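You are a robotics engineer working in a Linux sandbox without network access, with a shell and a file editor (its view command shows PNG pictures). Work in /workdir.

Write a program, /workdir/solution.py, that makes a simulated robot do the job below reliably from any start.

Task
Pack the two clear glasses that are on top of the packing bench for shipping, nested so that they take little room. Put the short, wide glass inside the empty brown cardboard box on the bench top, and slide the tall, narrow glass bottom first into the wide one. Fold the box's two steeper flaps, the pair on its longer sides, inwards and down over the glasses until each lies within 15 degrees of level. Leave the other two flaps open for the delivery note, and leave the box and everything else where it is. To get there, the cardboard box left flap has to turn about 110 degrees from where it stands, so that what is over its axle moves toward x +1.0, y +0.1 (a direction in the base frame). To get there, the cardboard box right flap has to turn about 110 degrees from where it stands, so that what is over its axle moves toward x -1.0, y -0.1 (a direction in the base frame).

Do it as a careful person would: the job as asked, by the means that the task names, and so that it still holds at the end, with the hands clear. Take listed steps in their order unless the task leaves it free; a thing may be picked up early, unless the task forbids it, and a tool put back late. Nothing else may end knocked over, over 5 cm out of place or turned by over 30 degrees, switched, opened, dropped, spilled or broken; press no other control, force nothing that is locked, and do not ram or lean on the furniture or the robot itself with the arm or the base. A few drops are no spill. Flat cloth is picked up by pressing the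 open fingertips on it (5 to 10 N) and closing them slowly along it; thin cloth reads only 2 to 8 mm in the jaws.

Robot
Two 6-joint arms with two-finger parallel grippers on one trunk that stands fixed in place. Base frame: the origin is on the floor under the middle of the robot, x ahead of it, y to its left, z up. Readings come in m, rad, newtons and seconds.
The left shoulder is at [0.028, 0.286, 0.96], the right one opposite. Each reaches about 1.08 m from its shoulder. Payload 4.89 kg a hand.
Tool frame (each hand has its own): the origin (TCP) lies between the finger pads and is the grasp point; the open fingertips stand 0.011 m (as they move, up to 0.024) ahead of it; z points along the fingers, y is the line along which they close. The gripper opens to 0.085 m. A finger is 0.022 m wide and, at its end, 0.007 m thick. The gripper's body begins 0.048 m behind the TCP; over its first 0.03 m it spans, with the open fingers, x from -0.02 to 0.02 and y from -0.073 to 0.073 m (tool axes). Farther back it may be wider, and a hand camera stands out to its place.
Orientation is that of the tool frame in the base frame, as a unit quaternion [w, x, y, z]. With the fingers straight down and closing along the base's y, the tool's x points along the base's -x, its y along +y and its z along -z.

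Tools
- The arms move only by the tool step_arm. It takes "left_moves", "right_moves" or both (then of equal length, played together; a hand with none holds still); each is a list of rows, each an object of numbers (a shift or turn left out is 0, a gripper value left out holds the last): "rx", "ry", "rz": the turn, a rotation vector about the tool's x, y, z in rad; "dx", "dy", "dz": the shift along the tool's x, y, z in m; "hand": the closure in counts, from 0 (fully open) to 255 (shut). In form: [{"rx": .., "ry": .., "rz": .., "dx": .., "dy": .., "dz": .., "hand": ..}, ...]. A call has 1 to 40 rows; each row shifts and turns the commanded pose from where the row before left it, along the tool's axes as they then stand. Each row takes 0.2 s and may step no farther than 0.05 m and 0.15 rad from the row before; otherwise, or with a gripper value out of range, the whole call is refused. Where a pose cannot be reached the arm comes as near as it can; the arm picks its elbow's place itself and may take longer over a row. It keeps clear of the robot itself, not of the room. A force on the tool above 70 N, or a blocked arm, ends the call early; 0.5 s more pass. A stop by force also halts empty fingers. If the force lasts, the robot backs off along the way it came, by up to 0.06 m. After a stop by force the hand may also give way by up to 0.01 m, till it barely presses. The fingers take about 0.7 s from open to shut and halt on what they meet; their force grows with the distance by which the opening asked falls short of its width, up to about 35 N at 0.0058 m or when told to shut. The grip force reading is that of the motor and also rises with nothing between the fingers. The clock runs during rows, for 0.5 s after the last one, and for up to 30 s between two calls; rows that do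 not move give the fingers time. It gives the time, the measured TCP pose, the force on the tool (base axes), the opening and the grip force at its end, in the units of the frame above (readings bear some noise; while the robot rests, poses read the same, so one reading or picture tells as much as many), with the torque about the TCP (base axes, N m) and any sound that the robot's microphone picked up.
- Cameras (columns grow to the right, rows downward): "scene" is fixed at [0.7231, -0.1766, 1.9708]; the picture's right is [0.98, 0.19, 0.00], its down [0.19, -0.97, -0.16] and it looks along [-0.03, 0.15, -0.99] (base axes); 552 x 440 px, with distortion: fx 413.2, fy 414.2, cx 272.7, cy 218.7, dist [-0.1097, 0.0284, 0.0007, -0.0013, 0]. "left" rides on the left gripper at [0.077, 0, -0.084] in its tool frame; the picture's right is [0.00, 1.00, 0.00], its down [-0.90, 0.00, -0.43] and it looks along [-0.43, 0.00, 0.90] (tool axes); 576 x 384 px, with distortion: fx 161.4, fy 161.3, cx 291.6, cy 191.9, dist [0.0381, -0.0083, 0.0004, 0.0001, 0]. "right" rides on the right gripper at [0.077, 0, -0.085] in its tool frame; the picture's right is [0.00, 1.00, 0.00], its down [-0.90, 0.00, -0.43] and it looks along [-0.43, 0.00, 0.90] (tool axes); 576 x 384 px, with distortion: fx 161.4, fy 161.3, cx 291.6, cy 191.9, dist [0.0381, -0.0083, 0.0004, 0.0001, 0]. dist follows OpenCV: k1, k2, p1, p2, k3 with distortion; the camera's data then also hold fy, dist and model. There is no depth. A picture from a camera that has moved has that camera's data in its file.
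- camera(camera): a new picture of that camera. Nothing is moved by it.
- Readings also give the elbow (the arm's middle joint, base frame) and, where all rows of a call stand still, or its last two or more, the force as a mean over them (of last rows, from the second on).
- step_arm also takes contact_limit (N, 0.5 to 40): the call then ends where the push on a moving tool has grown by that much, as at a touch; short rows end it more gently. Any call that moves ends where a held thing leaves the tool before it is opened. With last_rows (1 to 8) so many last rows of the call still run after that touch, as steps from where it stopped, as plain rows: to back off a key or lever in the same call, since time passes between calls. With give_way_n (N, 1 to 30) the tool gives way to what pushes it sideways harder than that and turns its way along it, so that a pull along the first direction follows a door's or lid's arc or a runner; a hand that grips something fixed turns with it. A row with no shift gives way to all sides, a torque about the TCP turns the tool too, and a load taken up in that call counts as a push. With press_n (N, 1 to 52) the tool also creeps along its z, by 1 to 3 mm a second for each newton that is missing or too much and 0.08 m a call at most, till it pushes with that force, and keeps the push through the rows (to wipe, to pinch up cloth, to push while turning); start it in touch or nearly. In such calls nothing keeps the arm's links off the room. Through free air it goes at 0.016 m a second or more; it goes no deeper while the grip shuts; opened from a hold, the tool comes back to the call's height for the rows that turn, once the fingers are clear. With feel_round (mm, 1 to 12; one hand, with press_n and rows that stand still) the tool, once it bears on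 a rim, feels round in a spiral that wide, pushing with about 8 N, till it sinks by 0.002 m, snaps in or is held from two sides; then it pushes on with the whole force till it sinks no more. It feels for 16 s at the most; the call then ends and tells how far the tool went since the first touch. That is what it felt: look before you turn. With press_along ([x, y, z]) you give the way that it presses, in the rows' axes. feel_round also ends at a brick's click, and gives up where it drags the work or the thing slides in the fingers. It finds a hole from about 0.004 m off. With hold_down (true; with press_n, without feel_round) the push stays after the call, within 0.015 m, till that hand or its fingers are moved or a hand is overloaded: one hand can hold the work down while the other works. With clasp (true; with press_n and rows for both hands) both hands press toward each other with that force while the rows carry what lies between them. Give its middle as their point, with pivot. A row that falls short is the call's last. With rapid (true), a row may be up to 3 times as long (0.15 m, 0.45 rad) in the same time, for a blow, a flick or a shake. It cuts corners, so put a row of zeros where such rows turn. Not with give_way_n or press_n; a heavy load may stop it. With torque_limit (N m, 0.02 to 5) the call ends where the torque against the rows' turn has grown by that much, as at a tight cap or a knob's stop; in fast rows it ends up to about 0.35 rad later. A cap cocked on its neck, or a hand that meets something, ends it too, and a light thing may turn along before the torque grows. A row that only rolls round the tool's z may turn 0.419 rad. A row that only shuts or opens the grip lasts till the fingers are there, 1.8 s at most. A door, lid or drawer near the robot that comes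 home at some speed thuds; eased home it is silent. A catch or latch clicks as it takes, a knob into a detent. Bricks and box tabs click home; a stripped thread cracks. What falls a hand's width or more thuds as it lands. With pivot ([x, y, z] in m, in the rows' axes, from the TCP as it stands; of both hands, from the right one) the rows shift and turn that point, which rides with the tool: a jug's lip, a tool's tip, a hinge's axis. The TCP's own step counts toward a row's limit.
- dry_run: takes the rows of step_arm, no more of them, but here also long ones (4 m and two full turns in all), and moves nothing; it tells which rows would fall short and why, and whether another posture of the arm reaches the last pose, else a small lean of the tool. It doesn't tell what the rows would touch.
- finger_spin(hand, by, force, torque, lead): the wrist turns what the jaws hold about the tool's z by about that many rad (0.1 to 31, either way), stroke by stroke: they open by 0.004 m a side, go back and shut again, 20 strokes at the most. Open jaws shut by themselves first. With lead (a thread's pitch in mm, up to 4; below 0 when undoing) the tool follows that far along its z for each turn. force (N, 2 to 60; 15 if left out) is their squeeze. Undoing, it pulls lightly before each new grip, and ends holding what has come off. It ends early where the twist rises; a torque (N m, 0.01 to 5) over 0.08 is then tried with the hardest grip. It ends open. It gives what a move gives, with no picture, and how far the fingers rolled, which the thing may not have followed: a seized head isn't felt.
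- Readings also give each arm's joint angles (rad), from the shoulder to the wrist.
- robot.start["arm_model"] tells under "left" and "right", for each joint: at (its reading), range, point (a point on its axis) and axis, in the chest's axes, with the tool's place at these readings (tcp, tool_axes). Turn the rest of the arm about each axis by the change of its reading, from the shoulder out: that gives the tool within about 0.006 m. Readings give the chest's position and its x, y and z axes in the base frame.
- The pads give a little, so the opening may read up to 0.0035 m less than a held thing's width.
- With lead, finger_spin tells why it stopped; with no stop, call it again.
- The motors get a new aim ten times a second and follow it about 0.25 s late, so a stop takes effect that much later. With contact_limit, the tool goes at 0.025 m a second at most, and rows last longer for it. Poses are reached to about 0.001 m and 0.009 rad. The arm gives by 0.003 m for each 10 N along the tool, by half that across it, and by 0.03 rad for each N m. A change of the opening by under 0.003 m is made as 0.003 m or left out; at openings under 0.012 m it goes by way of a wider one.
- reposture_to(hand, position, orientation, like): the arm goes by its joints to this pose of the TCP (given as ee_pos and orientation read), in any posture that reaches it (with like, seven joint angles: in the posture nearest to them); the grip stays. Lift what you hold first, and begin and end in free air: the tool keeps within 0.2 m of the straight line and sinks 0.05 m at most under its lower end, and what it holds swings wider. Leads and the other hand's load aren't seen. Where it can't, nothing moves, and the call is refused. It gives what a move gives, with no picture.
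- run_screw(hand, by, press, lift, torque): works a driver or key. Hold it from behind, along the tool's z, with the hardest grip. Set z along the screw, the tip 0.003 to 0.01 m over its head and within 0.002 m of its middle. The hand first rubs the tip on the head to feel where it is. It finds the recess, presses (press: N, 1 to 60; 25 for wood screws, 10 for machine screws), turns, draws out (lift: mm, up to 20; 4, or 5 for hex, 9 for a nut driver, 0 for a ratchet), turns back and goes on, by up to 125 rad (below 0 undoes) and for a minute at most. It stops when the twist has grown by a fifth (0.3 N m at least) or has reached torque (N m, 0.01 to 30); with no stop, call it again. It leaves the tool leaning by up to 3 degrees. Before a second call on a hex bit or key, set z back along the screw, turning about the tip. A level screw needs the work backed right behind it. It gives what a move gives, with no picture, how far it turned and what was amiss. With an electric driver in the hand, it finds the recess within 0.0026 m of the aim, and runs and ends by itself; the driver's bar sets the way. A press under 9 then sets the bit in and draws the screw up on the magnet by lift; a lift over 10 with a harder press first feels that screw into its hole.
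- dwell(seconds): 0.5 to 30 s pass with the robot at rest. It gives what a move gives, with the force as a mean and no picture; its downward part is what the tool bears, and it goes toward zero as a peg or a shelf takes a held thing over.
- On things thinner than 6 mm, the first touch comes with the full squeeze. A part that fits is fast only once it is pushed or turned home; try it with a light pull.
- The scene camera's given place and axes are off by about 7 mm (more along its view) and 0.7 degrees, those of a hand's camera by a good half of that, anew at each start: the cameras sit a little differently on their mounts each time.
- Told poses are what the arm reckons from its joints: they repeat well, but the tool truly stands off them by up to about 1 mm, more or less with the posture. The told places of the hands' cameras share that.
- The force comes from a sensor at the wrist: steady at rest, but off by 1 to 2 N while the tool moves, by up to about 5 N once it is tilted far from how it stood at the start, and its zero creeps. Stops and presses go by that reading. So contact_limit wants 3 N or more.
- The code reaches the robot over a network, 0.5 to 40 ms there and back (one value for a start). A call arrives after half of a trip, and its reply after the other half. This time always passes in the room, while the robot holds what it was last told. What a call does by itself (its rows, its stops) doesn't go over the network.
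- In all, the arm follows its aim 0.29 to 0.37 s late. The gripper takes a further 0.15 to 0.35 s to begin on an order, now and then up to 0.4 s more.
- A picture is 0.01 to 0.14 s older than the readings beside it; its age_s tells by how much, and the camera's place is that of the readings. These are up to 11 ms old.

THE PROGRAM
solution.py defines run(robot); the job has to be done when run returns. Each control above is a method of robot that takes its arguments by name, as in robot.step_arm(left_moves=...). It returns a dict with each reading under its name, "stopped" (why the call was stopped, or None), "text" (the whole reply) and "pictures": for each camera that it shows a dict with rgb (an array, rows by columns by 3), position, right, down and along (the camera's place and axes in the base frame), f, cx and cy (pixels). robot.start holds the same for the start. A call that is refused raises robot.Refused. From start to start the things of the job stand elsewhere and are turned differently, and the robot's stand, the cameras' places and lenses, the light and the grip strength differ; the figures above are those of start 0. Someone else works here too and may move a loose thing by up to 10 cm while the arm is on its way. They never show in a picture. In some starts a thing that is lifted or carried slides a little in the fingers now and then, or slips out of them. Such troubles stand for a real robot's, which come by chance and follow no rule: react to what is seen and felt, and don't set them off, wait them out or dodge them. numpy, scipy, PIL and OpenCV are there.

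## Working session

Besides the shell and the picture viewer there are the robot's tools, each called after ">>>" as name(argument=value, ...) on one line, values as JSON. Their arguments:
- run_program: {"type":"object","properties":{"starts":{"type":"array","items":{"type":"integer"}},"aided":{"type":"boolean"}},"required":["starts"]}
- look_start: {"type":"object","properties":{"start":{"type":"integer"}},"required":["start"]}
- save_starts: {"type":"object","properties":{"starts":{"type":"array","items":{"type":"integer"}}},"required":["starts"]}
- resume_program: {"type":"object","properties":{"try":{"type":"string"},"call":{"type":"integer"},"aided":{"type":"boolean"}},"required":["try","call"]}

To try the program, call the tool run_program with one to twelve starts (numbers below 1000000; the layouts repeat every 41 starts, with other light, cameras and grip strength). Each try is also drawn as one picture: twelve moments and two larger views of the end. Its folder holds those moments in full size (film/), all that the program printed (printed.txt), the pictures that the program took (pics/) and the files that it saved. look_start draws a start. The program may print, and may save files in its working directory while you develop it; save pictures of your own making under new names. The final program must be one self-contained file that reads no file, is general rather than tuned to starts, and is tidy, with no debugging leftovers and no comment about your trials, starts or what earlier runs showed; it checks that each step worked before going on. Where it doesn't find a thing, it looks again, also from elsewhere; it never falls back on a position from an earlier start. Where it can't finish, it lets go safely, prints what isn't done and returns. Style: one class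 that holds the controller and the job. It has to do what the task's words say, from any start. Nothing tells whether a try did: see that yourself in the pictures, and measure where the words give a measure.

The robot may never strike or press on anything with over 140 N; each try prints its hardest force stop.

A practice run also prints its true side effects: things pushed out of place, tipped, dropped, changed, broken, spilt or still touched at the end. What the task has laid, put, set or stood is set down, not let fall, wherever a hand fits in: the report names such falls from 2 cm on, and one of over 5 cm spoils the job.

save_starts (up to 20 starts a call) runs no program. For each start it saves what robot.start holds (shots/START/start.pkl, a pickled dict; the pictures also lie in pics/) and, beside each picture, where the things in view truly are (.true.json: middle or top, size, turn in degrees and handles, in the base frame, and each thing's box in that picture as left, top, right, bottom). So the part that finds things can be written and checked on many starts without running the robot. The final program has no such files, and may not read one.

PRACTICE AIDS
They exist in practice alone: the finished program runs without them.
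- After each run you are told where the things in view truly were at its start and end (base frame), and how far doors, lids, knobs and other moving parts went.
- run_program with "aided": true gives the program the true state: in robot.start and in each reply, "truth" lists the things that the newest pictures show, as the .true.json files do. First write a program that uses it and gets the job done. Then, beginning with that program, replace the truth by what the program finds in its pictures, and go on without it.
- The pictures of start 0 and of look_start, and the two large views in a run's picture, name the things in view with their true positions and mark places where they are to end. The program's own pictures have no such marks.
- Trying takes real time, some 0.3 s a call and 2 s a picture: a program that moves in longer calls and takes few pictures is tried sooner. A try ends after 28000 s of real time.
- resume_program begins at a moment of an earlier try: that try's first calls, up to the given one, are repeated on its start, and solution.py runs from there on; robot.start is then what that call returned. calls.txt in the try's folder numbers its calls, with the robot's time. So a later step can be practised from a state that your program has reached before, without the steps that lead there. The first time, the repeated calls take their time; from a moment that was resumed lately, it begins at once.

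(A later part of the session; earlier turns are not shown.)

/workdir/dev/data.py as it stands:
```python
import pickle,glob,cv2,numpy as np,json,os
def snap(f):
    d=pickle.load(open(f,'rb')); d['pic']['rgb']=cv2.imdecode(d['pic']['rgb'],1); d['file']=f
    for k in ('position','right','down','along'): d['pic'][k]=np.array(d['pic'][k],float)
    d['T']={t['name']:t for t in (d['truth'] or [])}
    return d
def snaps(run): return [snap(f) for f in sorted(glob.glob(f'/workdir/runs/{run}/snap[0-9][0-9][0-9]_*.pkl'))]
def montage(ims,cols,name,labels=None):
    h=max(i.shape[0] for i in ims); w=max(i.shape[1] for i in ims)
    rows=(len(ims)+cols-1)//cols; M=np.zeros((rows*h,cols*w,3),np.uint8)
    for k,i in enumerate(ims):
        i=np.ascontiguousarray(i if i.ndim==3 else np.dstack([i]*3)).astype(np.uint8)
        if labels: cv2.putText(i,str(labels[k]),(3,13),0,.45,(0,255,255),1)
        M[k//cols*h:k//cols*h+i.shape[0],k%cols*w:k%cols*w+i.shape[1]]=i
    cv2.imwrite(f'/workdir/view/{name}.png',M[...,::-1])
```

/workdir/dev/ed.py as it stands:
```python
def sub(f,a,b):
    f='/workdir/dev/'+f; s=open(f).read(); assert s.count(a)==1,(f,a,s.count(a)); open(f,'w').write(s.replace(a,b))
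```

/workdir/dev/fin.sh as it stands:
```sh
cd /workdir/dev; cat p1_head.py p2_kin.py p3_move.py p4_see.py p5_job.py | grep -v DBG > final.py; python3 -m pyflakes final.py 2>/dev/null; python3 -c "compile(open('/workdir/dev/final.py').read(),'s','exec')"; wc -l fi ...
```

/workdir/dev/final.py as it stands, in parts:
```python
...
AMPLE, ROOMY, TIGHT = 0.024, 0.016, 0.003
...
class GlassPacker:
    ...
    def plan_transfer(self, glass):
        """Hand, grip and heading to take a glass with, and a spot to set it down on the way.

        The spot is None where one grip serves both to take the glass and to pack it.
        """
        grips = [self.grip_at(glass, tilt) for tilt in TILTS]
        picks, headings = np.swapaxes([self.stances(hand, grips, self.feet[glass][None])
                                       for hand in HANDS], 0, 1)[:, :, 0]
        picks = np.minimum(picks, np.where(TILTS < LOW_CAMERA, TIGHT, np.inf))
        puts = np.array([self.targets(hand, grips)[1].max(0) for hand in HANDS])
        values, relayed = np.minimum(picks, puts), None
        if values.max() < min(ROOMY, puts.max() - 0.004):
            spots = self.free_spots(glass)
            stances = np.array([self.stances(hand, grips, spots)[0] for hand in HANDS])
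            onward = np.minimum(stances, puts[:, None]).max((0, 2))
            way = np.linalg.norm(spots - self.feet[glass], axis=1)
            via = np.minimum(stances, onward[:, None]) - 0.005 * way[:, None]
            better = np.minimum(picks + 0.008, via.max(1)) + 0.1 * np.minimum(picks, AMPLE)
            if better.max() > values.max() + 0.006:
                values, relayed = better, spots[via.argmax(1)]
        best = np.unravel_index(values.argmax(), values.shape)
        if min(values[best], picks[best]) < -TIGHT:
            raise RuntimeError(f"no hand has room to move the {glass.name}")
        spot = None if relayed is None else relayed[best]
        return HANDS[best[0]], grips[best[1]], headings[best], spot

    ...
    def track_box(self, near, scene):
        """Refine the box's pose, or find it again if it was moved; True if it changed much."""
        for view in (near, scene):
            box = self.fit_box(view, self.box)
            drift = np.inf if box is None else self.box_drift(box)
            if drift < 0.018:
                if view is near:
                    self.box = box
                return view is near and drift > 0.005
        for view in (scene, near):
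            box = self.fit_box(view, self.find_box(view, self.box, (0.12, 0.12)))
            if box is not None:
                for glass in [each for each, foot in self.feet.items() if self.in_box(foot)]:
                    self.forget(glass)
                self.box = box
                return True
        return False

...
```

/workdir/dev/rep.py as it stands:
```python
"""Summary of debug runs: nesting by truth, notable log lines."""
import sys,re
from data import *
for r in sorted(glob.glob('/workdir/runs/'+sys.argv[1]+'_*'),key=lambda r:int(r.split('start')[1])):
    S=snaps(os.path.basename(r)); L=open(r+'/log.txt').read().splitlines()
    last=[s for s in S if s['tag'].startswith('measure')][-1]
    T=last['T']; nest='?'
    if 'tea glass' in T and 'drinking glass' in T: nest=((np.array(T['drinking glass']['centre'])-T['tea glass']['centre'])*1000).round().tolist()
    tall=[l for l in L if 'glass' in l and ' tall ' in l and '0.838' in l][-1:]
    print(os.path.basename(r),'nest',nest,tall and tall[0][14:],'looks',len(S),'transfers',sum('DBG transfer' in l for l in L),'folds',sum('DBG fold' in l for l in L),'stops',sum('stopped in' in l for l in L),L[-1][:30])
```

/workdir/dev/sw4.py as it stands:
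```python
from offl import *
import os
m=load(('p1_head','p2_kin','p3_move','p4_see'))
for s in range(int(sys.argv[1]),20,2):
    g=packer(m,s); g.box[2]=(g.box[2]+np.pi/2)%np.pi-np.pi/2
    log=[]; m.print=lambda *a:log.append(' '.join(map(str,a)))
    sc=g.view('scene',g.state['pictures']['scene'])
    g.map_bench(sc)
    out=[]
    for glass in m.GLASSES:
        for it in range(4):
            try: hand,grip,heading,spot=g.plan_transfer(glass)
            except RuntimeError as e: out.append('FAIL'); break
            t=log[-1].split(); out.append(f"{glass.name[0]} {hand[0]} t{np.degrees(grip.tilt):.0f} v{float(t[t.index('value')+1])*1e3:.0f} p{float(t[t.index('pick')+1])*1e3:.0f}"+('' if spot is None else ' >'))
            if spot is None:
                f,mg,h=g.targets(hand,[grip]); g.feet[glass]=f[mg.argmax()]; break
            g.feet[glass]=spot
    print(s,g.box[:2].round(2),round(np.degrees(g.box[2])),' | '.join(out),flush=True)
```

```bash
cd /workdir/dev; python3 rep.py 023; for s in 100 67 60; do echo == $s; grep "transfer\|destination\|moved\|slid\|touch" ../runs/023_start$s/log.txt | cut -c1-130; done; echo; for s in 26 28 24; do echo == $s; grep "transfer\|destination\|moved\|slid\|touch\|fold " ../runs/021_start$s/log.txt | cut -c1-130; done
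```

```text
023_start21 nest [-1.0, 1.0, 25.0] ight tall  0.02 0.64 [0.7973 0.0449 0.838 ] looks 31 transfers 2 folds 2 stops 2 Done: the glasses are nested i
023_start52 nest [-1.0, 0.0, 25.0] ight tall  0.02 0.63 [0.8037 0.0685 0.838 ] looks 39 transfers 2 folds 5 stops 2 Done: the glasses are nested i
023_start56 nest [0.0, -1.0, 25.0] eft tall  0.02 0.71 [0.852  0.1027 0.838 ] looks 39 transfers 3 folds 2 stops 3 Done: the glasses are nested i
023_start60 nest [1.0, 1.0, 25.0] ight tall  0.02 0.67 [ 0.9175 -0.1059  0.838 ] looks 40 transfers 3 folds 2 stops 3 Done: the glasses are nested i
023_start61 nest [1.0, 0.0, 25.0] eft tall  0.02 0.72 [0.895  0.1072 0.838 ] looks 44 transfers 3 folds 2 stops 3 Done: the glasses are nested i
023_start67 nest [0.0, 1.0, 25.0] eft tall  0.02 0.69 [0.8409 0.0423 0.838 ] looks 53 transfers 5 folds 2 stops 4 Done: the glasses are nested i
023_start70 nest [0.0, 0.0, 25.0] ight tall  0.02 0.69 [0.7328 0.1071 0.838 ] looks 35 transfers 2 folds 4 stops 2 Done: the glasses are nested i
023_start85 nest [0.0, -1.0, 25.0] ight tall  0.02 0.64 [0.8066 0.1107 0.838 ] looks 37 transfers 3 folds 2 stops 2 Done: the glasses are nested i
023_start89 nest [1.0, 1.0, 25.0] ight tall  0.02 0.63 [0.8369 0.0288 0.838 ] looks 35 transfers 3 folds 2 stops 2 Done: the glasses are nested i
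023_start100 nest [1.0, -1.0, 25.0] ight tall  0.02 0.66 [0.7554 0.0711 0.838 ] looks 53 transfers 4 folds 4 stops 4 Done: the glasses are nested i
== 100
DBG transfer short wide glass right tilt -10.0 value 0.0124 pick 0.031 relay [ 0.69 -0.22  0.82]
DBG  touch at 0.0004479899287355149
DBG transfer short wide glass left tilt 55.0 value 0.0223 pick 0.022 relay [1.02 0.17 0.82]
DBG slid short wide glass [ 2.8  2.  -6.4]
DBG  touch at 0.005895269461780317
DBG transfer short wide glass left tilt 35.0 value 0.0204 pick 0.0231 relay None
DBG  destination 0.0204 [ 0.024  0.049 -0.167]
DBG  touch at 0.0007511782318436744
DBG transfer tall narrow glass right tilt 15.0 value 0.0178 pick 0.038 relay None
DBG  destination 0.0178 [ 0.029  0.049 -0.155]
DBG  touch at 0.0005666016667978946
== 67
DBG transfer short wide glass right tilt 40.0 value 0.0134 pick 0.0251 relay [ 0.69 -0.25  0.82]
DBG  touch at 0.0011598462347972571
DBG transfer short wide glass left tilt 25.0 value 0.0129 pick 0.0151 relay None
DBG glass moved short wide glass left [ 0.689 -0.25   0.82 ] [ 0.686 -0.308  0.82 ]
DBG transfer short wide glass left tilt 25.0 value 0.0129 pick 0.0174 relay None
DBG  destination 0.0129 [ 0.016  0.025 -0.167]
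DBG slid short wide glass [0.6 1.1 0.7]
DBG  touch at 0.0004651762650174085
DBG transfer tall narrow glass right tilt 55.0 value 0.0245 pick 0.0231 relay [ 0.69 -0.19  0.82]
DBG  touch at 8.635771282117233e-05
DBG transfer tall narrow glass left tilt 5.0 value 0.0232 pick 0.0245 relay None
DBG  destination 0.0232 [ 0.019  0.027 -0.155]
DBG  touch at 0.000634218433202216
== 60
DBG transfer short wide glass right tilt 50.0 value 0.0096 pick 0.0244 relay [ 0.99 -0.34  0.82]
DBG  touch at -0.0002842140422756323
DBG transfer short wide glass right tilt 15.0 value 0.0074 pick 0.024 relay None
DBG  destination 0.0074 [-0.016 -0.041 -0.167]
DBG slid short wide glass [-0.9  1.  -2.4]
DBG  destination 0.0073 [-0.024 -0.041 -0.167]
DBG  touch at 0.0027184002421292153
DBG transfer tall narrow glass right tilt 20.0 value 0.0144 pick 0.0323 relay None
DBG  destination 0.0144 [-0.025 -0.039 -0.155]
DBG  touch at 0.001994667331990496

== 26
DBG transfer short wide glass right tilt 40.0 value 0.0133 pick 0.0243 relay [ 0.69 -0.25  0.82]
DBG  touch at -0.0002401537652026997
DBG transfer short wide glass left tilt 25.0 value 0.0128 pick 0.0155 relay None
DBG  destination 0.0128 [ 0.016  0.025 -0.167]
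DBG  touch at 0.0010651762650174534
DBG transfer tall narrow glass right tilt 55.0 value 0.0235 pick 0.0231 relay [ 0.69 -0.19  0.82]
DBG transfer tall narrow glass right tilt 55.0 value 0.0241 pick 0.0229 relay [ 0.69 -0.19  0.82]
DBG  touch at 0.0002863577128211503
DBG transfer tall narrow glass left tilt 5.0 value 0.022 pick 0.0244 relay None
DBG  destination 0.022 [ 0.02   0.029 -0.155]
DBG  touch at 0.00013421843320227111
DBG fold -1 left {'right': np.float64(0.0292), 'left': np.float64(0.0241)}
DBG fold 1 left {'right': np.float64(0.0162), 'left': np.float64(0.0292)}
== 28
DBG transfer short wide glass right tilt -10.0 value 0.0263 pick 0.0293 relay [ 0.69 -0.28  0.82]
DBG glass moved short wide glass right [ 0.854 -0.283  0.82 ] [ 0.844 -0.281  0.82 ]
DBG transfer short wide glass right tilt -10.0 value 0.0263 pick 0.0291 relay [ 0.69 -0.28  0.82]
DBG  touch at 0.0027479899287354836
DBG transfer short wide glass left tilt 15.0 value 0.0247 pick 0.0254 relay None
DBG glass moved short wide glass scene [ 0.69 -0.28  0.82] [ 0.766 -0.329  0.82 ]
DBG transfer short wide glass left tilt 45.0 value 0.0189 pick 0.0227 relay None
DBG  destination 0.0189 [-0.008  0.058 -0.167]
DBG slid short wide glass [ 1.6  2.4 -0.7]
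DBG  destination 0.0189 [-0.016  0.058 -0.167]
DBG  touch at 0.0002745752353346953
DBG transfer tall narrow glass right tilt -10.0 value 0.0252 pick 0.0252 relay [ 0.69 -0.16  0.82]
DBG  touch at 0.0008464007869039003
DBG transfer tall narrow glass left tilt 20.0 value 0.0236 pick 0.0242 relay None
DBG  destination 0.0236 [-0.016  0.059 -0.155]
DBG  touch at 0.0007946673319905173
DBG fold -1 left {'right': np.float64(0.0338), 'left': np.float64(0.035)}
DBG fold -1 left {'right': np.float64(0.0349), 'left': np.float64(0.0338)}
DBG fold 1 left {'right': np.float64(-0.0001), 'left': np.float64(0.0164)}
== 24
DBG transfer short wide glass right tilt 15.0 value 0.0235 pick 0.026 relay [ 0.69 -0.31  0.82]
DBG glass moved short wide glass right [ 0.999 -0.311  0.82 ] [ 0.988 -0.317  0.82 ]
DBG transfer short wide glass right tilt 15.0 value 0.0235 pick 0.0281 relay [ 0.69 -0.31  0.82]
DBG  touch at 0.0006799635696376205
DBG transfer short wide glass left tilt 25.0 value 0.0226 pick 0.0233 relay None
DBG  destination 0.0226 [-0.016  0.016 -0.167]
DBG  destination 0.0226 [-0.016  0.017 -0.167]
DBG  touch at -0.00013482373498263645
DBG transfer tall narrow glass right tilt 0.0 value 0.0232 pick 0.0233 relay None
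DBG  destination 0.0232 [-0.016  0.014 -0.155]
DBG  destination 0.0232 [-0.015  0.01  -0.155]
DBG  touch at 0.000630147320760388
DBG fold -1 right {'right': np.float64(0.034), 'left': np.float64(0.0332)}
DBG fold 1 left {'right': np.float64(0.0034), 'left': np.float64(0.0245)}
```

```bash
cd /workdir; for s in 52 70 100; do echo == $s; awk '/DBG fold/{f=1} f' runs/023_start$s/log.txt | grep -v "look" | cut -c1-150; done
```

```text
== 52
DBG fold -1 right {'right': np.float64(0.0248), 'left': np.float64(0.033)}
DBG  route right clear [14. 11. 11.]
DBG   send right 40 t 112.6 [1.2 0.3 0.2] [-4.5  4.9  1. ] [0.8, -4.3, 0.2] 0.0  []
DBG   send right 3 t 113.9 [1.  0.6 0.5] [-3.7  2.9  3.8] [0.8, -4.9, 0.2] 0.0  []
DBG    box right 106 0.59 [ 0.8585  0.0635 -1.2889]
DBG fold -1 right {'right': np.float64(0.0246), 'left': np.float64(0.0292)}
DBG  route right clear [51.5 10.5 10.5]
DBG   send right 16 t 119.6 [ 0.5  0.5 -0.3] [2.7 4.2 0.9] [1.0, -4.9, 0.3] 0.0  []
DBG    box right 115 0.59 [ 0.8537  0.0615 -1.3034]
DBG fold -1 right {'right': np.float64(0.0244), 'left': np.float64(0.0315)}
DBG  route right clear [59.9 11.4 11.4]
DBG   send right 8 t 123.7 [0.2 0.3 0.4] [-1.3  0.9  5.8] [1.0, -5.3, -0.4] 0.0  []
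DBG    box right 114 0.61 [ 0.8522  0.063  -1.3029]
DBG   send right 9 t 126.4 [ 0.2  0.1 -0.2] [-1.2 -4.1 -0.4] [1.0, -4.8, -0.3] 0.0  []
DBG   send right 21 t 131.3 [ 0.  -0.3 -0.2] [ 1.9  2.5 -3.4] [0.3, -3.6, 0.3] 0.0  []
DBG   send right 7 t 133.4 [ 0.   0.1 -0.4] [-1.1  1.5 -2. ] [0.1, -3.6, 0.1] 0.0  []
DBG    box right 113 0.64 [ 0.8536  0.0663 -1.2954]
DBG flaps {-1: np.float64(-87.0), 1: np.float64(25.0)}
DBG fold 1 right {'right': np.float64(0.0302), 'left': np.float64(0.0143)}
DBG  route right clear [49.5 12.1 12.1]
DBG   send right 33 t 142.6 [-0.2  0.  -0.2] [-0.9  0.8 -2.6] [3.1, -0.9, -1.1] 0.0  []
DBG    box right 112 0.63 [ 0.855   0.0602 -1.2719]
DBG fold 1 right {'right': np.float64(0.0306), 'left': np.float64(0.0167)}
DBG  route right clear [64.5 12.1 12.1]
DBG    box right 111 0.64 [ 0.8553  0.0605 -1.2721]
DBG   send right 9 t 147.1 [-0.6  0.3  0.2] [ 0.5 -0.2  1.5] [4.2, -1.4, -1.5] 0.0  []
DBG   send right 21 t 152.0 [-0.3  0.5 -0.2] [-1.3  0.5 -0.3] [2.8, -0.4, -0.9] 0.0  []
DBG   send right 7 t 154.1 [-0.1  0.3  0.5] [-1.1  0.4 -0.2] [2.9, -0.8, -1.2] 0.0  []
DBG    box right 98 0.64 [ 0.8564  0.0645 -1.287 ]
DBG flaps {-1: np.float64(-87.0), 1: np.float64(-86.0)}
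DBG  route right clear [ 48.1  48.1 115. ]
DBG   send right 22 t 160.0 [-1.2  1.3 -0.8] [-3.7 -1.   5.2] [1.1, 0.2, -0.5] 0.0  []
Done: the glasses are nested in the box and both steep flaps lie level.
== 70
DBG fold -1 right {'right': np.float64(0.025), 'left': np.float64(0.0283)}
DBG  route right clear [11.3 11.3 13.3]
DBG   send right 17 t 119.4 [-0.4  0.3 -0.6] [-3.4  0.2 -3. ] [-0.1, -0.6, 1.5] 0.0  []
DBG    box right 142 0.53 [ 0.7503  0.1111 -1.2505]
DBG   send right 6 t 121.4 [-0.2 -0.2 -0.2] [-2.7  3.   2.1] [0.2, -1.2, 0.9] 0.0  []
DBG   send right 23 t 126.6 [ 0.4 -0.2 -0.1] [2.3 1.4 2.5] [0.7, 0.1, 1.5] 0.0  []
DBG   send right 7 t 128.7 [-0.2  0.1  0. ] [1.8 1.1 2. ] [0.6, 0.0, 1.1] 0.0  []
DBG    box right 115 0.59 [ 0.7477  0.1112 -1.253 ]
DBG flaps {-1: np.float64(-81.0), 1: np.float64(25.0)}
DBG fold 1 right {'right': np.float64(0.0313), 'left': np.float64(0.0221)}
DBG  route right clear [40.9 12.5 12.5]
DBG   send right 25 t 136.2 [ 0.8 -0.5  0.1] [-1.5  0.3  2.6] [-0.6, -0.3, -2.9] 0.0  []
DBG    box right 82 0.7 [ 0.7442  0.1115 -1.2142]
DBG fold 1 right {'right': np.float64(0.0306), 'left': np.float64(0.0207)}
DBG  route right clear [39.3 12.7 12.7]
DBG   send right 2 t 139.0 [-0.4  1.2  0.2] [-0.2 -1.7  3. ] [0.0, -1.2, -3.4] 0.0  []
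DBG    box right 83 0.67 [ 0.7468  0.1112 -1.2386]
DBG fold 1 right {'right': np.float64(0.0343), 'left': np.float64(0.021)}
DBG  route right clear [44.3 12.3 12.3]
DBG    box right 84 0.67 [ 0.7472  0.112  -1.2422]
DBG   send right 9 t 143.3 [-0.3  0.4 -0.2] [ 1.7  2.3 -1.8] [0.3, -1.9, -4.0] 0.0  []
DBG   send right 22 t 148.3 [-0.6  0.1 -0. ] [-2.9 -3.3 -2.3] [0.2, 0.0, -1.5] 0.0  ['heard: thud']
DBG   send right 7 t 150.4 [-0.2 -0.  -0. ] [-2.3 -2.6 -1.9] [0.3, -0.2, -1.8] 0.0  []
DBG    box right 85 0.63 [ 0.747   0.112  -1.2488]
DBG flaps {-1: np.float64(-81.0), 1: np.float64(-88.0)}
DBG  route right clear [ 35.3  35.3 115. ]
DBG   send right 22 t 156.1 [0.8 0.6 1.3] [3.6 2.4 2.1] [0.5, -0.2, 0.6] 0.0  []
Done: the glasses are nested in the box and both steep flaps lie level.
== 100
DBG fold -1 right {'right': np.float64(0.0345), 'left': np.float64(0.0305)}
DBG  route right clear [11.1 11.1 12.4]
DBG   send right 18 t 206.2 [ 0.4 -0.1  0.6] [ 0.5 -1.2 -0.3] [-1.1, -1.4, -1.3] 0.0  []
DBG    box right 148 0.6 [0.786  0.0267 1.0791]
DBG   send right 8 t 208.7 [-0.3 -0.4  0.8] [-2.3 -4.3 -0.9] [-1.0, -1.3, -1.9] 0.0  []
DBG   send right 22 t 213.7 [-0.3 -0.7 -0.3] [-1.8 -0.4  3.7] [-0.6, -0.2, -0.3] 0.0  []
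DBG   send right 7 t 215.8 [ 0.2 -0.1  0.2] [-1.4 -0.3  2.9] [-0.9, -0.1, -1.2] 0.0  []
DBG    box right 122 0.72 [0.7843 0.0266 1.0765]
DBG flaps {-1: np.float64(-87.0), 1: np.float64(25.0)}
DBG fold 1 left {'right': np.float64(0.012), 'left': np.float64(0.0318)}
DBG  route right clear [ 50.  50. 115.]
DBG   send right 20 t 222.2 [1.1 0.1 1.3] [-0.4  3.5 -2.6] [0.5, 0.0, 0.4] 0.0  []
DBG  route left clear [115.   12.1  12.1]
DBG   send left 22 t 229.7 [-0.5  0.5 -0.9] [-6.3 -1.1 -3.4] [1.1, -0.9, 0.1] 0.0  []
DBG    box left 114 0.6 [0.7878 0.0215 1.098 ]
DBG fold 1 left {'right': np.float64(0.0126), 'left': np.float64(0.0316)}
DBG  route left clear [52.2 12.  12. ]
DBG   send left 3 t 232.7 [-0.3  0.5 -0.5] [-3.3 -1.  -6.9] [1.2, -1.1, 0.1] 0.0  []
DBG    box left 120 0.63 [0.7873 0.0242 1.0778]
DBG fold 1 left {'right': np.float64(0.0126), 'left': np.float64(0.0313)}
DBG  route left clear [49.4 12.5 12.5]
DBG   send left 2 t 235.4 [ 0.1  0.1 -0.1] [ 2.6  1.2 -0.3] [0.9, -1.1, 0.1] 0.0  []
DBG    box left 120 0.64 [0.7861 0.0245 1.0724]
DBG   send left 8 t 237.9 [-0.2  0.7 -0.5] [ 2.1 -4.7 -2.2] [1.1, -0.8, 0.1] 0.0  []
DBG   send left 22 t 242.9 [-0.1 -0.1  0.2] [-1.   2.5 -3.1] [0.8, -0.6, 0.4] 0.0  ['heard: thud']
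DBG   send left 7 t 244.9 [0.3 0.8 0.2] [-2.5 -0.6 -5. ] [0.7, -0.9, -0.2] 0.0  []
DBG    box left 106 0.7 [0.7871 0.0251 1.0731]
DBG flaps {-1: np.float64(-87.0), 1: np.float64(-87.0)}
DBG  route left clear [ 48.1  48.1 115. ]
DBG   send left 20 t 250.3 [-0.3 -1.  -0. ] [ 2.  -0.4  0.7] [0.7, 0.0, -0.1] 0.0  []
Done: the glasses are nested in the box and both steep flaps lie level.
```

```bash
cd /workdir/dev; grep -n "def track_box" -A22 p4_see.py; python3 - <<'E'
from ed import sub
sub('p2_kin.py','min(ROOMY, puts.max() - 0.004)','min(ROOMY, puts.max()) - 0.004')
sub('p4_see.py','''                if view is near:
                    self.box = box
                return view is near and drift > 0.005
''','''                if view is near:
                    self.box = (self.box + box) / 2
                return view is near and drift > 0.008
''')
E
export OMP_NUM_THREADS=1 OPENBLAS_NUM_THREADS=1; python3 sw4.py 0 > a.txt & python3 sw4.py 1 > b.txt; wait; cat a.txt b.txt | sort -n; sh fin.sh; awk 'length>100' final.py
```

```text
394:    def track_box(self, near, scene):
395-        """Refine the box's pose, or find it again if it was moved; True if it changed much."""
396-        for view in (near, scene):
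397-            box = self.fit_box(view, self.box)
398-            drift = np.inf if box is None else self.box_drift(box)
399-            if drift < 0.018:
400-                if view is near:
401-                    self.box = box
402-                return view is near and drift > 0.005
403-        for view in (scene, near):
404-            box = self.fit_box(view, self.find_box(view, self.box, (0.12, 0.12)))
405-            if box is not None:
406-                print('DBG box moved', self.box, box)
407-                for glass in [each for each, foot in self.feet.items() if self.in_box(foot)]:
408-                    self.forget(glass)
409-                self.box = box
410-                return True
411-        return False
412-
413-    def track_glass(self, glass, near, scene):
414-        """Check a standing glass, and seek it if its place is empty; True if it is elsewhere."""
415-        known = self.feet[glass]
416-        rim = known + self.ring(glass.rim, glass.height)
0 [0.88 0.04] 4 s r t50 v22 p13 > | s l t10 v22 p24 | t r t-10 v26 p27 > | t l t15 v24 p24
1 [0.76 0.17] 58 s r t10 v25 p24 > | s l t15 v24 p24 | t l t25 v24 p26
2 [0.8  0.09] 65 s r t55 v25 p21 > | s l t20 v24 p25 | t r t15 v14 p27
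3 [0.86 0.12] -63 s r t10 v14 p29 | t r t15 v24 p42
4 [0.87 0.11] 51 s r t-10 v25 p22 > | s l t10 v24 p24 | t r t-10 v27 p37 > | t l t15 v26 p26
5 [0.88 0.16] -1 s r t50 v26 p23 > | s l t15 v24 p24 | t l t5 v24 p28
6 [0.78 0.05] 25 s r t20 v23 p35 | t r t5 v24 p24
7 [0.89 0.03] -74 s r t10 v11 p27 | t r t10 v19 p36
8 [0.86 0.1 ] 43 s r t55 v26 p23 > | s l t15 v24 p25 | t l t30 v19 p19
9 [0.82 0.09] 13 s r t10 v25 p31 > | s l t20 v24 p24 | t l t30 v23 p24
10 [0.78 0.16] -64 s r t10 v14 p40 | t r t20 v19 p39
11 [0.86 0.06] -74 s r t15 v11 p34 | t r t20 v20 p40
12 [0.78 0.14] -44 s r t5 v23 p26 | t r t15 v25 p37
13 [0.82 0.19] 41 s r t-10 v26 p24 > | s l t15 v25 p25 | t r t-10 v27 p32 > | t l t15 v26 p28
14 [0.82 0.1 ] -50 s r t5 v22 p27 | t r t10 v20 p20
15 [0.88 0.13] -62 s r t15 v10 p26 | t r t20 v16 p25
16 [0.83 0.08] -73 s r t15 v14 p28 | t r t25 v17 p36
17 [0.82 0.23] -89 s r t35 v25 p24 > | s l t20 v24 p24 | t l t5 v19 p19
18 [0.79 0.02] 62 s r t-10 v21 p32 > | s l t35 v20 p23 | t r t15 v21 p38
19 [ 0.96 -0.13] -89 s r t45 v11 p24 > | s r t15 v9 p26 | t r t20 v18 p32
1292 final.py
```

```bash
cd /workdir; cp dev/final.py solution.py; grep -c "DBG\|pickle\|open(" solution.py; python3 -m pyflakes solution.py; md5sum solution.py
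```

```text
0
7d17433604af63ad8b8f7940fb3c3a3c  solution.py
python3.13: No module named pyflakes
```

>>> run_program(starts=[30,31,32,33,34,35,36,37,38,39,40])

```text
start 30: the program ran to its end; ended at 227 s after 129 calls; force stops 0; side effects: none; picture: runs/024_start30/film.png
truly, at the start (base frame, m): tea glass middle [1.019, -0.321, 0.866], turned -52.0 degrees; cardboard box middle [0.89, 0.058, 0.906], turned -72.0 degrees; drinking glass middle [0.824, -0.175, 0.879], turned 120.0 degrees; cardboard box left flap middle [0.85, 0.179, 1.048], turned to 25.0 degrees (shut -90.0, open 60.0); cardboard box right flap middle [0.93, -0.063, 1.048], turned to 25.0 degrees (shut -90.0, open 60.0)
truly, at the end (base frame, m): cardboard box middle [0.89, 0.058, 0.906], turned -72.0 degrees; cardboard box left flap middle [0.877, 0.097, 0.993], turned to -90.0 degrees (shut -90.0, open 60.0); cardboard box right flap middle [0.903, 0.019, 0.995], turned to -87.9 degrees (shut -90.0, open 60.0)
truly, parts that move: cardboard box left flap turns from -90 (shut) to 60 (open) degrees: 25 at the start, -90 to 25 on the way, -90 at the end; cardboard box right flap turns from -90 (shut) to 60 (open) degrees: 25 at the start, -87.9 to 25.1 on the way, -87.9 at the end; cardboard box front flap turns from -90 (shut) to 60 (open) degrees: 60 at the start, 60 to 60 on the way, 60 at the end; cardboard box back flap turns from -90 (shut) to 60 (open) degrees: 60 at the start, 60 to 60 on the way, 60 at the end; hire remotes drawer slides from 0 (shut) to 312 (open) mm: 0 at the start, 0 to 0 on the way, 0 at the end; brackets drawer slides from 0 (shut) to 312 (open) mm: 0 at the start, 0 to 0 on the way, 0 at the end
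Done: the glasses are nested in the box and both steep flaps lie level.

start 31: the program ran to its end; ended at 173 s after 93 calls; force stops 0; side effects: none; picture: runs/024_start31/film.png
truly, at the start (base frame, m): tea glass middle [0.888, -0.024, 0.866], turned 1.0 degrees; cardboard box middle [0.747, 0.195, 0.906], turned -113.0 degrees; drinking glass middle [0.648, -0.238, 0.879], turned -76.0 degrees; cardboard box left flap middle [0.797, 0.313, 1.048], turned to 25.0 degrees (shut -90.0, open 60.0); cardboard box right flap middle [0.697, 0.077, 1.048], turned to 25.0 degrees (shut -90.0, open 60.0); cardboard box front flap middle [0.587, 0.263, 1.027], turned to 60.0 degrees (shut -90.0, open 60.0)
truly, at the end (base frame, m): cardboard box middle [0.747, 0.195, 0.906], turned -113.0 degrees; cardboard box left flap middle [0.763, 0.233, 0.995], turned to -87.9 degrees (shut -90.0, open 60.0); cardboard box right flap middle [0.731, 0.157, 0.993], turned to -90.0 degrees (shut -90.0, open 60.0); cardboard box front flap middle [0.587, 0.263, 1.027], turned to 60.0 degrees (shut -90.0, open 60.0)
truly, parts that move: cardboard box left flap turns from -90 (shut) to 60 (open) degrees: 25 at the start, -87.9 to 25.1 on the way, -87.9 at the end; cardboard box right flap turns from -90 (shut) to 60 (open) degrees: 25 at the start, -90 to 25 on the way, -90 at the end; cardboard box front flap turns from -90 (shut) to 60 (open) degrees: 60 at the start, 60 to 60 on the way, 60 at the end; cardboard box back flap turns from -90 (shut) to 60 (open) degrees: 60 at the start, 60 to 60 on the way, 60 at the end; brackets drawer slides from 0 (shut) to 312 (open) mm: 0 at the start, 0 to 0 on the way, 0 at the end; hire remotes drawer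 slides from 0 (shut) to 312 (open) mm: 0 at the start, 0 to 0 on the way, 0 at the end; bag sealer arm turns from 36 (shut) to 0 (open) degrees: 36 at the start, 36 to 36 on the way, 36 at the end; label printer start button slides from 0 (shut) to 3 (open) mm: -0 at the start, -0 to -0 on the way, -0 at the end
Done: the glasses are nested in the box and both steep flaps lie level.

start 32: the program ran to its end; ended at 229 s after 121 calls; force stops 0; side effects: none; picture: runs/024_start32/film.png
truly, at the start (base frame, m): tea glass middle [0.97, -0.15, 0.866], turned -118.0 degrees; cardboard box middle [0.966, 0.062, 0.906], turned -110.0 degrees; drinking glass middle [0.816, -0.374, 0.879], turned 23.0 degrees; cardboard box left flap middle [1.009, 0.182, 1.048], turned to 25.0 degrees (shut -90.0, open 60.0); cardboard box right flap middle [0.923, -0.058, 1.048], turned to 25.0 degrees (shut -90.0, open 60.0)
truly, at the end (base frame, m): cardboard box middle [0.966, 0.062, 0.906], turned -110.0 degrees; cardboard box left flap middle [0.98, 0.101, 0.995], turned to -87.9 degrees (shut -90.0, open 60.0); cardboard box right flap middle [0.952, 0.023, 0.993], turned to -90.0 degrees (shut -90.0, open 60.0)
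truly, parts that move: cardboard box left flap turns from -90 (shut) to 60 (open) degrees: 25 at the start, -87.9 to 25.1 on the way, -87.9 at the end; cardboard box right flap turns from -90 (shut) to 60 (open) degrees: 25 at the start, -90 to 25 on the way, -90 at the end; cardboard box front flap turns from -90 (shut) to 60 (open) degrees: 60 at the start, 60 to 60 on the way, 60 at the end; cardboard box back flap turns from -90 (shut) to 60 (open) degrees: 60 at the start, 60 to 60 on the way, 60 at the end; hire remotes drawer slides from 0 (shut) to 312 (open) mm: 0 at the start, 0 to 0 on the way, 0 at the end; brackets drawer slides from 0 (shut) to 312 (open) mm: 0 at the start, 0 to 0 on the way, 0 at the end; bag sealer arm turns from 36 (shut) to 0 (open) degrees: 36 at the start, 36 to 36 on the way, 36 at the end
Done: the glasses are nested in the box and both steep flaps lie level.

start 33: the program ran to its end; ended at 242 s after 123 calls; force stops 0; side effects: none; picture: runs/024_start33/film.png
truly, at the start (base frame, m): tea glass middle [1.013, -0.123, 0.866], turned 28.0 degrees; cardboard box middle [0.881, 0.098, 0.906], turned -165.0 degrees; drinking glass middle [0.99, -0.304, 0.879], turned -10.0 degrees; cardboard box left flap middle [1.004, 0.131, 1.048], turned to 25.0 degrees (shut -90.0, open 60.0); cardboard box right flap middle [0.758, 0.065, 1.048], turned to 25.0 degrees (shut -90.0, open 60.0)
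truly, at the end (base frame, m): cardboard box middle [0.882, 0.097, 0.906], turned -166.0 degrees; cardboard box left flap middle [0.922, 0.107, 0.995], turned to -87.7 degrees (shut -90.0, open 60.0); cardboard box right flap middle [0.843, 0.087, 0.993], turned to -89.9 degrees (shut -90.0, open 60.0)
truly, parts that move: cardboard box left flap turns from -90 (shut) to 60 (open) degrees: 25 at the start, -87.7 to 25.1 on the way, -87.7 at the end; cardboard box right flap turns from -90 (shut) to 60 (open) degrees: 25 at the start, -89.9 to 25.1 on the way, -89.9 at the end; cardboard box back flap turns from -90 (shut) to 60 (open) degrees: 60 at the start, 60 to 60 on the way, 60 at the end; cardboard box front flap turns from -90 (shut) to 60 (open) degrees: 60 at the start, 60 to 60 on the way, 60 at the end; brackets drawer slides from 0 (shut) to 312 (open) mm: 0 at the start, 0 to 0 on the way, 0 at the end; hire remotes drawer slides from 0 (shut) to 312 (open) mm: 0 at the start, 0 to 0 on the way, 0 at the end; bag sealer arm turns from 36 (shut) to 0 (open) degrees: 36 at the start, 36 to 36 on the way, 36 at the end
Done: the glasses are nested in the box and both steep flaps lie level.

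start 34: the program ran to its end; ended at 222 s after 114 calls; force stops 0; side effects: none; picture: runs/024_start34/film.png
truly, at the start (base frame, m): tea glass middle [0.914, -0.302, 0.866], turned 85.0 degrees; cardboard box middle [0.864, 0.111, 0.906], turned -135.0 degrees; drinking glass middle [0.774, -0.423, 0.879], turned 29.0 degrees; cardboard box left flap middle [0.955, 0.201, 1.048], turned to 25.0 degrees (shut -90.0, open 60.0); cardboard box right flap middle [0.773, 0.021, 1.048], turned to 25.0 degrees (shut -90.0, open 60.0)
truly, at the end (base frame, m): cardboard box middle [0.864, 0.111, 0.906], turned -135.0 degrees; cardboard box left flap middle [0.893, 0.14, 0.997], turned to -86.2 degrees (shut -90.0, open 60.0); cardboard box right flap middle [0.835, 0.082, 0.994], turned to -88.8 degrees (shut -90.0, open 60.0)
truly, parts that move: cardboard box left flap turns from -90 (shut) to 60 (open) degrees: 25 at the start, -86.2 to 25.1 on the way, -86.2 at the end; cardboard box right flap turns from -90 (shut) to 60 (open) degrees: 25 at the start, -88.8 to 25.1 on the way, -88.8 at the end; cardboard box back flap turns from -90 (shut) to 60 (open) degrees: 60 at the start, 60 to 60 on the way, 60 at the end; cardboard box front flap turns from -90 (shut) to 60 (open) degrees: 60 at the start, 60 to 60 on the way, 60 at the end; hire remotes drawer slides from 0 (shut) to 312 (open) mm: 0 at the start, 0 to 0 on the way, 0 at the end; brackets drawer slides from 0 (shut) to 312 (open) mm: 0 at the start, 0 to 0 on the way, 0 at the end; bag sealer arm turns from 36 (shut) to 0 (open) degrees: 36 at the start, 36 to 36 on the way, 36 at the end
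Done: the glasses are nested in the box and both steep flaps lie level.

start 35: the program ran to its end; ended at 425 s after 269 calls; force stops 0; side effects: none; picture: runs/024_start35/film.png
truly, at the start (base frame, m): tea glass middle [0.923, -0.271, 0.866], turned -132.0 degrees; cardboard box middle [0.779, 0.228, 0.906], turned 84.0 degrees; drinking glass middle [0.914, -0.153, 0.879], turned -87.0 degrees; cardboard box left flap middle [0.765, 0.101, 1.048], turned to 25.0 degrees (shut -90.0, open 60.0); cardboard box right flap middle [0.793, 0.355, 1.048], turned to 25.0 degrees (shut -90.0, open 60.0); cardboard box back flap middle [0.606, 0.248, 1.027], turned to 60.0 degrees (shut -90.0, open 60.0)
truly, at the end (base frame, m): cardboard box middle [0.779, 0.228, 0.906], turned 84.0 degrees; cardboard box left flap middle [0.774, 0.187, 0.993], turned to -89.8 degrees (shut -90.0, open 60.0); cardboard box right flap middle [0.784, 0.269, 0.995], turned to -87.6 degrees (shut -90.0, open 60.0)
truly, parts that move: cardboard box left flap turns from -90 (shut) to 60 (open) degrees: 25 at the start, -89.8 to 25.1 on the way, -89.8 at the end; cardboard box right flap turns from -90 (shut) to 60 (open) degrees: 25 at the start, -87.6 to 25.1 on the way, -87.6 at the end; cardboard box back flap turns from -90 (shut) to 60 (open) degrees: 60 at the start, 60 to 60 on the way, 60 at the end; cardboard box front flap turns from -90 (shut) to 60 (open) degrees: 60 at the start, 60 to 60 on the way, 60 at the end; hire remotes drawer slides from 0 (shut) to 312 (open) mm: 0 at the start, 0 to 0 on the way, 0 at the end; brackets drawer slides from 0 (shut) to 312 (open) mm: 0 at the start, 0 to 0 on the way, 0 at the end; bag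 sealer arm turns from 36 (shut) to 0 (open) degrees: 36 at the start, 36 to 36 on the way, 36 at the end; label printer start button slides from 0 (shut) to 3 (open) mm: -0 at the start, -0 to -0 on the way, -0 at the end
Done: the glasses are nested in the box and both steep flaps lie level.

start 36: the program ran to its end; ended at 149 s after 74 calls; force stops 0; side effects: none; picture: runs/024_start36/film.png
truly, at the start (base frame, m): tea glass middle [0.882, -0.189, 0.866], turned -59.0 degrees; cardboard box middle [0.815, 0.01, 0.906], turned -103.0 degrees; drinking glass middle [0.674, -0.181, 0.879], turned 129.0 degrees; cardboard box left flap middle [0.844, 0.135, 1.048], turned to 25.0 degrees (shut -90.0, open 60.0); cardboard box right flap middle [0.786, -0.115, 1.048], turned to 25.0 degrees (shut -90.0, open 60.0); cardboard box front flap middle [0.645, 0.049, 1.027], turned to 60.0 degrees (shut -90.0, open 60.0)
truly, at the end (base frame, m): cardboard box middle [0.815, 0.012, 0.906], turned -103.0 degrees; cardboard box left flap middle [0.824, 0.053, 0.995], turned to -87.3 degrees (shut -90.0, open 60.0); cardboard box right flap middle [0.806, -0.028, 0.993], turned to -89.6 degrees (shut -90.0, open 60.0)
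truly, parts that move: cardboard box left flap turns from -90 (shut) to 60 (open) degrees: 25 at the start, -87.3 to 25.2 on the way, -87.3 at the end; cardboard box right flap turns from -90 (shut) to 60 (open) degrees: 25 at the start, -89.6 to 27.8 on the way, -89.6 at the end; cardboard box front flap turns from -90 (shut) to 60 (open) degrees: 60 at the start, 60 to 60 on the way, 60 at the end; cardboard box back flap turns from -90 (shut) to 60 (open) degrees: 60 at the start, 60 to 60 on the way, 60 at the end; hire remotes drawer slides from 0 (shut) to 312 (open) mm: 0 at the start, 0 to 0 on the way, 0 at the end; brackets drawer slides from 0 (shut) to 312 (open) mm: 0 at the start, 0 to 0 on the way, 0 at the end; bag sealer arm turns from 36 (shut) to 0 (open) degrees: 36 at the start, 36 to 36 on the way, 36 at the end
Done: the glasses are nested in the box and both steep flaps lie level.

start 37: the program ran to its end; ended at 239 s after 107 calls; force stops 0; side effects: none; picture: runs/024_start37/film.png
truly, at the start (base frame, m): tea glass middle [0.913, -0.252, 0.866], turned 115.0 degrees; cardboard box middle [0.908, 0.002, 0.906], turned 96.0 degrees; drinking glass middle [0.655, 0.042, 0.879], turned 17.0 degrees; cardboard box left flap middle [0.921, -0.125, 1.048], turned to 25.0 degrees (shut -90.0, open 60.0); cardboard box right flap middle [0.895, 0.129, 1.048], turned to 25.0 degrees (shut -90.0, open 60.0); cardboard box back flap middle [0.735, -0.016, 1.027], turned to 60.0 degrees (shut -90.0, open 60.0)
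truly, at the end (base frame, m): cardboard box middle [0.908, 0.002, 0.906], turned 96.0 degrees; drinking glass middle [0.863, 0.025, 0.897], turned 33.0 degrees; cardboard box left flap middle [0.912, -0.039, 0.996], turned to -86.5 degrees (shut -90.0, open 60.0); cardboard box right flap middle [0.904, 0.043, 0.994], turned to -89.0 degrees (shut -90.0, open 60.0)
truly, parts that move: cardboard box left flap turns from -90 (shut) to 60 (open) degrees: 25 at the start, -86.5 to 25.1 on the way, -86.5 at the end; cardboard box right flap turns from -90 (shut) to 60 (open) degrees: 25 at the start, -89 to 25 on the way, -89 at the end; cardboard box back flap turns from -90 (shut) to 60 (open) degrees: 60 at the start, 60 to 60 on the way, 60 at the end; cardboard box front flap turns from -90 (shut) to 60 (open) degrees: 60 at the start, 60 to 60 on the way, 60 at the end; bag sealer arm turns from 36 (shut) to 0 (open) degrees: 36 at the start, 36 to 36 on the way, 36 at the end; brackets drawer slides from 0 (shut) to 312 (open) mm: 0 at the start, 0 to 0 on the way, 0 at the end
Done: the glasses are nested in the box and both steep flaps lie level.

start 38: the program ran to its end; ended at 267 s after 145 calls; force stops 0; side effects: none; picture: runs/024_start38/film.png
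truly, at the start (base frame, m): tea glass middle [0.974, -0.351, 0.866], turned -155.0 degrees; cardboard box middle [0.896, 0.024, 0.906], turned -102.0 degrees; drinking glass middle [0.827, -0.161, 0.879], turned 128.0 degrees; cardboard box left flap middle [0.923, 0.149, 1.048], turned to 25.0 degrees (shut -90.0, open 60.0); cardboard box right flap middle [0.869, -0.101, 1.048], turned to 25.0 degrees (shut -90.0, open 60.0); cardboard box front flap middle [0.725, 0.061, 1.027], turned to 60.0 degrees (shut -90.0, open 60.0)
truly, at the end (base frame, m): cardboard box middle [0.896, 0.024, 0.906], turned -102.0 degrees; cardboard box left flap middle [0.905, 0.064, 0.995], turned to -87.9 degrees (shut -90.0, open 60.0); cardboard box right flap middle [0.887, -0.016, 0.993], turned to -90.0 degrees (shut -90.0, open 60.0)
truly, parts that move: cardboard box left flap turns from -90 (shut) to 60 (open) degrees: 25 at the start, -87.9 to 25.1 on the way, -87.9 at the end; cardboard box right flap turns from -90 (shut) to 60 (open) degrees: 25 at the start, -90 to 25 on the way, -90 at the end; cardboard box front flap turns from -90 (shut) to 60 (open) degrees: 60 at the start, 60 to 60 on the way, 60 at the end; cardboard box back flap turns from -90 (shut) to 60 (open) degrees: 60 at the start, 60 to 60 on the way, 60 at the end; hire remotes drawer slides from 0 (shut) to 312 (open) mm: 0 at the start, 0 to 0 on the way, 0 at the end; brackets drawer slides from 0 (shut) to 312 (open) mm: 0 at the start, 0 to 0 on the way, 0 at the end; bag sealer arm turns from 36 (shut) to 0 (open) degrees: 36 at the start, 36 to 36 on the way, 36 at the end
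Done: the glasses are nested in the box and both steep flaps lie level.

start 39: the program ran to its end; ended at 140 s after 81 calls; force stops 0; side effects: none; picture: runs/024_start39/film.png
truly, at the start (base frame, m): tea glass middle [0.769, -0.342, 0.866], turned -177.0 degrees; cardboard box middle [0.762, -0.078, 0.906], turned -36.0 degrees; drinking glass middle [0.961, -0.393, 0.879], turned -37.0 degrees; cardboard box left flap middle [0.659, -0.002, 1.048], turned to 25.0 degrees (shut -90.0, open 60.0); cardboard box right flap middle [0.865, -0.154, 1.048], turned to 25.0 degrees (shut -90.0, open 60.0); cardboard box front flap middle [0.659, -0.218, 1.027], turned to 60.0 degrees (shut -90.0, open 60.0)
truly, at the end (base frame, m): tea glass middle [0.756, -0.072, 0.872], turned -23.0 degrees; cardboard box middle [0.762, -0.078, 0.906], turned -36.0 degrees; drinking glass middle [0.758, -0.072, 0.897], turned 69.0 degrees; cardboard box left flap middle [0.729, -0.054, 0.993], turned to -90.0 degrees (shut -90.0, open 60.0); cardboard box right flap middle [0.795, -0.102, 0.995], turned to -87.9 degrees (shut -90.0, open 60.0)
truly, parts that move: cardboard box left flap turns from -90 (shut) to 60 (open) degrees: 25 at the start, -90 to 25 on the way, -90 at the end; cardboard box right flap turns from -90 (shut) to 60 (open) degrees: 25 at the start, -87.9 to 25.1 on the way, -87.9 at the end; cardboard box front flap turns from -90 (shut) to 60 (open) degrees: 60 at the start, 60 to 60 on the way, 60 at the end; hire remotes drawer slides from 0 (shut) to 312 (open) mm: 0 at the start, 0 to 0 on the way, 0 at the end; cardboard box back flap turns from -90 (shut) to 60 (open) degrees: 60 at the start, 60 to 60 on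 the way, 60 at the end; brackets drawer slides from 0 (shut) to 312 (open) mm: 0 at the start, 0 to 0 on the way, 0 at the end
Done: the glasses are nested in the box and both steep flaps lie level.

start 40: the program ran to its end; ended at 143 s after 75 calls; force stops 0; side effects: none; picture: runs/024_start40/film.png
truly, at the start (base frame, m): tea glass middle [0.997, -0.281, 0.866], turned -6.0 degrees; cardboard box middle [0.782, 0.109, 0.906], turned 18.0 degrees; drinking glass middle [0.85, -0.229, 0.879], turned -49.0 degrees; cardboard box left flap middle [0.661, 0.069, 1.048], turned to 25.0 degrees (shut -90.0, open 60.0); cardboard box right flap middle [0.903, 0.149, 1.048], turned to 25.0 degrees (shut -90.0, open 60.0); cardboard box back flap middle [0.728, 0.275, 1.027], turned to 60.0 degrees (shut -90.0, open 60.0)
truly, at the end (base frame, m): cardboard box middle [0.782, 0.109, 0.906], turned 18.0 degrees; cardboard box left flap middle [0.743, 0.096, 0.993], turned to -89.4 degrees (shut -90.0, open 60.0); cardboard box right flap middle [0.821, 0.122, 0.996], turned to -87.0 degrees (shut -90.0, open 60.0)
truly, parts that move: cardboard box left flap turns from -90 (shut) to 60 (open) degrees: 25 at the start, -89.4 to 25 on the way, -89.4 at the end; cardboard box right flap turns from -90 (shut) to 60 (open) degrees: 25 at the start, -87 to 25.1 on the way, -87 at the end; cardboard box back flap turns from -90 (shut) to 60 (open) degrees: 60 at the start, 60 to 60 on the way, 60 at the end; cardboard box front flap turns from -90 (shut) to 60 (open) degrees: 60 at the start, 60 to 60 on the way, 60 at the end; hire remotes drawer slides from 0 (shut) to 312 (open) mm: 0 at the start, 0 to 0 on the way, 0 at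 the end; brackets drawer slides from 0 (shut) to 312 (open) mm: 0 at the start, 0 to 0 on the way, 0 at the end; bag sealer arm turns from 36 (shut) to 0 (open) degrees: 36 at the start, 36 to 36 on the way, 36 at the end
Done: the glasses are nested in the box and both steep flaps lie level.
```

```bash
cd /workdir; md5sum solution.py dev/final.py; ls runs | tail -15; ls runs/024_start35; ls runs/024_start35/pics | head -100; cat runs/024_start35/printed.txt
```

```text
7d17433604af63ad8b8f7940fb3c3a3c  solution.py
7d17433604af63ad8b8f7940fb3c3a3c  dev/final.py
023_start67
023_start70
023_start85
023_start89
024_start30
024_start31
024_start32
024_start33
024_start34
024_start35
024_start36
024_start37
024_start38
024_start39
024_start40
calls.txt
film
film.png
pics
printed.txt
solution.py
000_left.json
000_left.png
000_right.json
000_right.png
000_scene.json
000_scene.png
004_scene.json
004_scene.png
007_right.json
007_right.png
009_scene.json
009_scene.png
012_right.json
012_right.png
013_scene.json
013_scene.png
015_right.json
015_right.png
020_right.json
020_right.png
024_right.json
024_right.png
025_scene.json
025_scene.png
027_right.json
027_right.png
028_scene.json
028_scene.png
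034_right.json
034_right.png
040_left.json
040_left.png
041_scene.json
041_scene.png
043_left.json
043_left.png
048_left.json
048_left.png
052_left.json
052_left.png
053_scene.json
053_scene.png
054_left.json
054_left.png
055_scene.json
055_scene.png
057_left.json
057_left.png
058_scene.json
058_scene.png
064_left.json
064_left.png
068_right.json
068_right.png
069_scene.json
069_scene.png
071_right.json
071_right.png
076_right.json
076_right.png
080_right.json
080_right.png
081_scene.json
081_scene.png
083_right.json
083_right.png
084_scene.json
084_scene.png
090_right.json
090_right.png
094_left.json
094_left.png
095_scene.json
095_scene.png
097_left.json
097_left.png
102_left.json
102_left.png
105_left.json
105_left.png
106_scene.json
106_scene.png
108_left.json
108_left.png
109_scene.json
109_scene.png
110_left.json
110_left.png
111_scene.json
111_scene.png
113_left.json
113_left.png
114_scene.json
114_scene.png
117_left.json
117_left.png
118_scene.json
118_scene.png
120_left.json
120_left.png
Done: the glasses are nested in the box and both steep flaps lie level.
```

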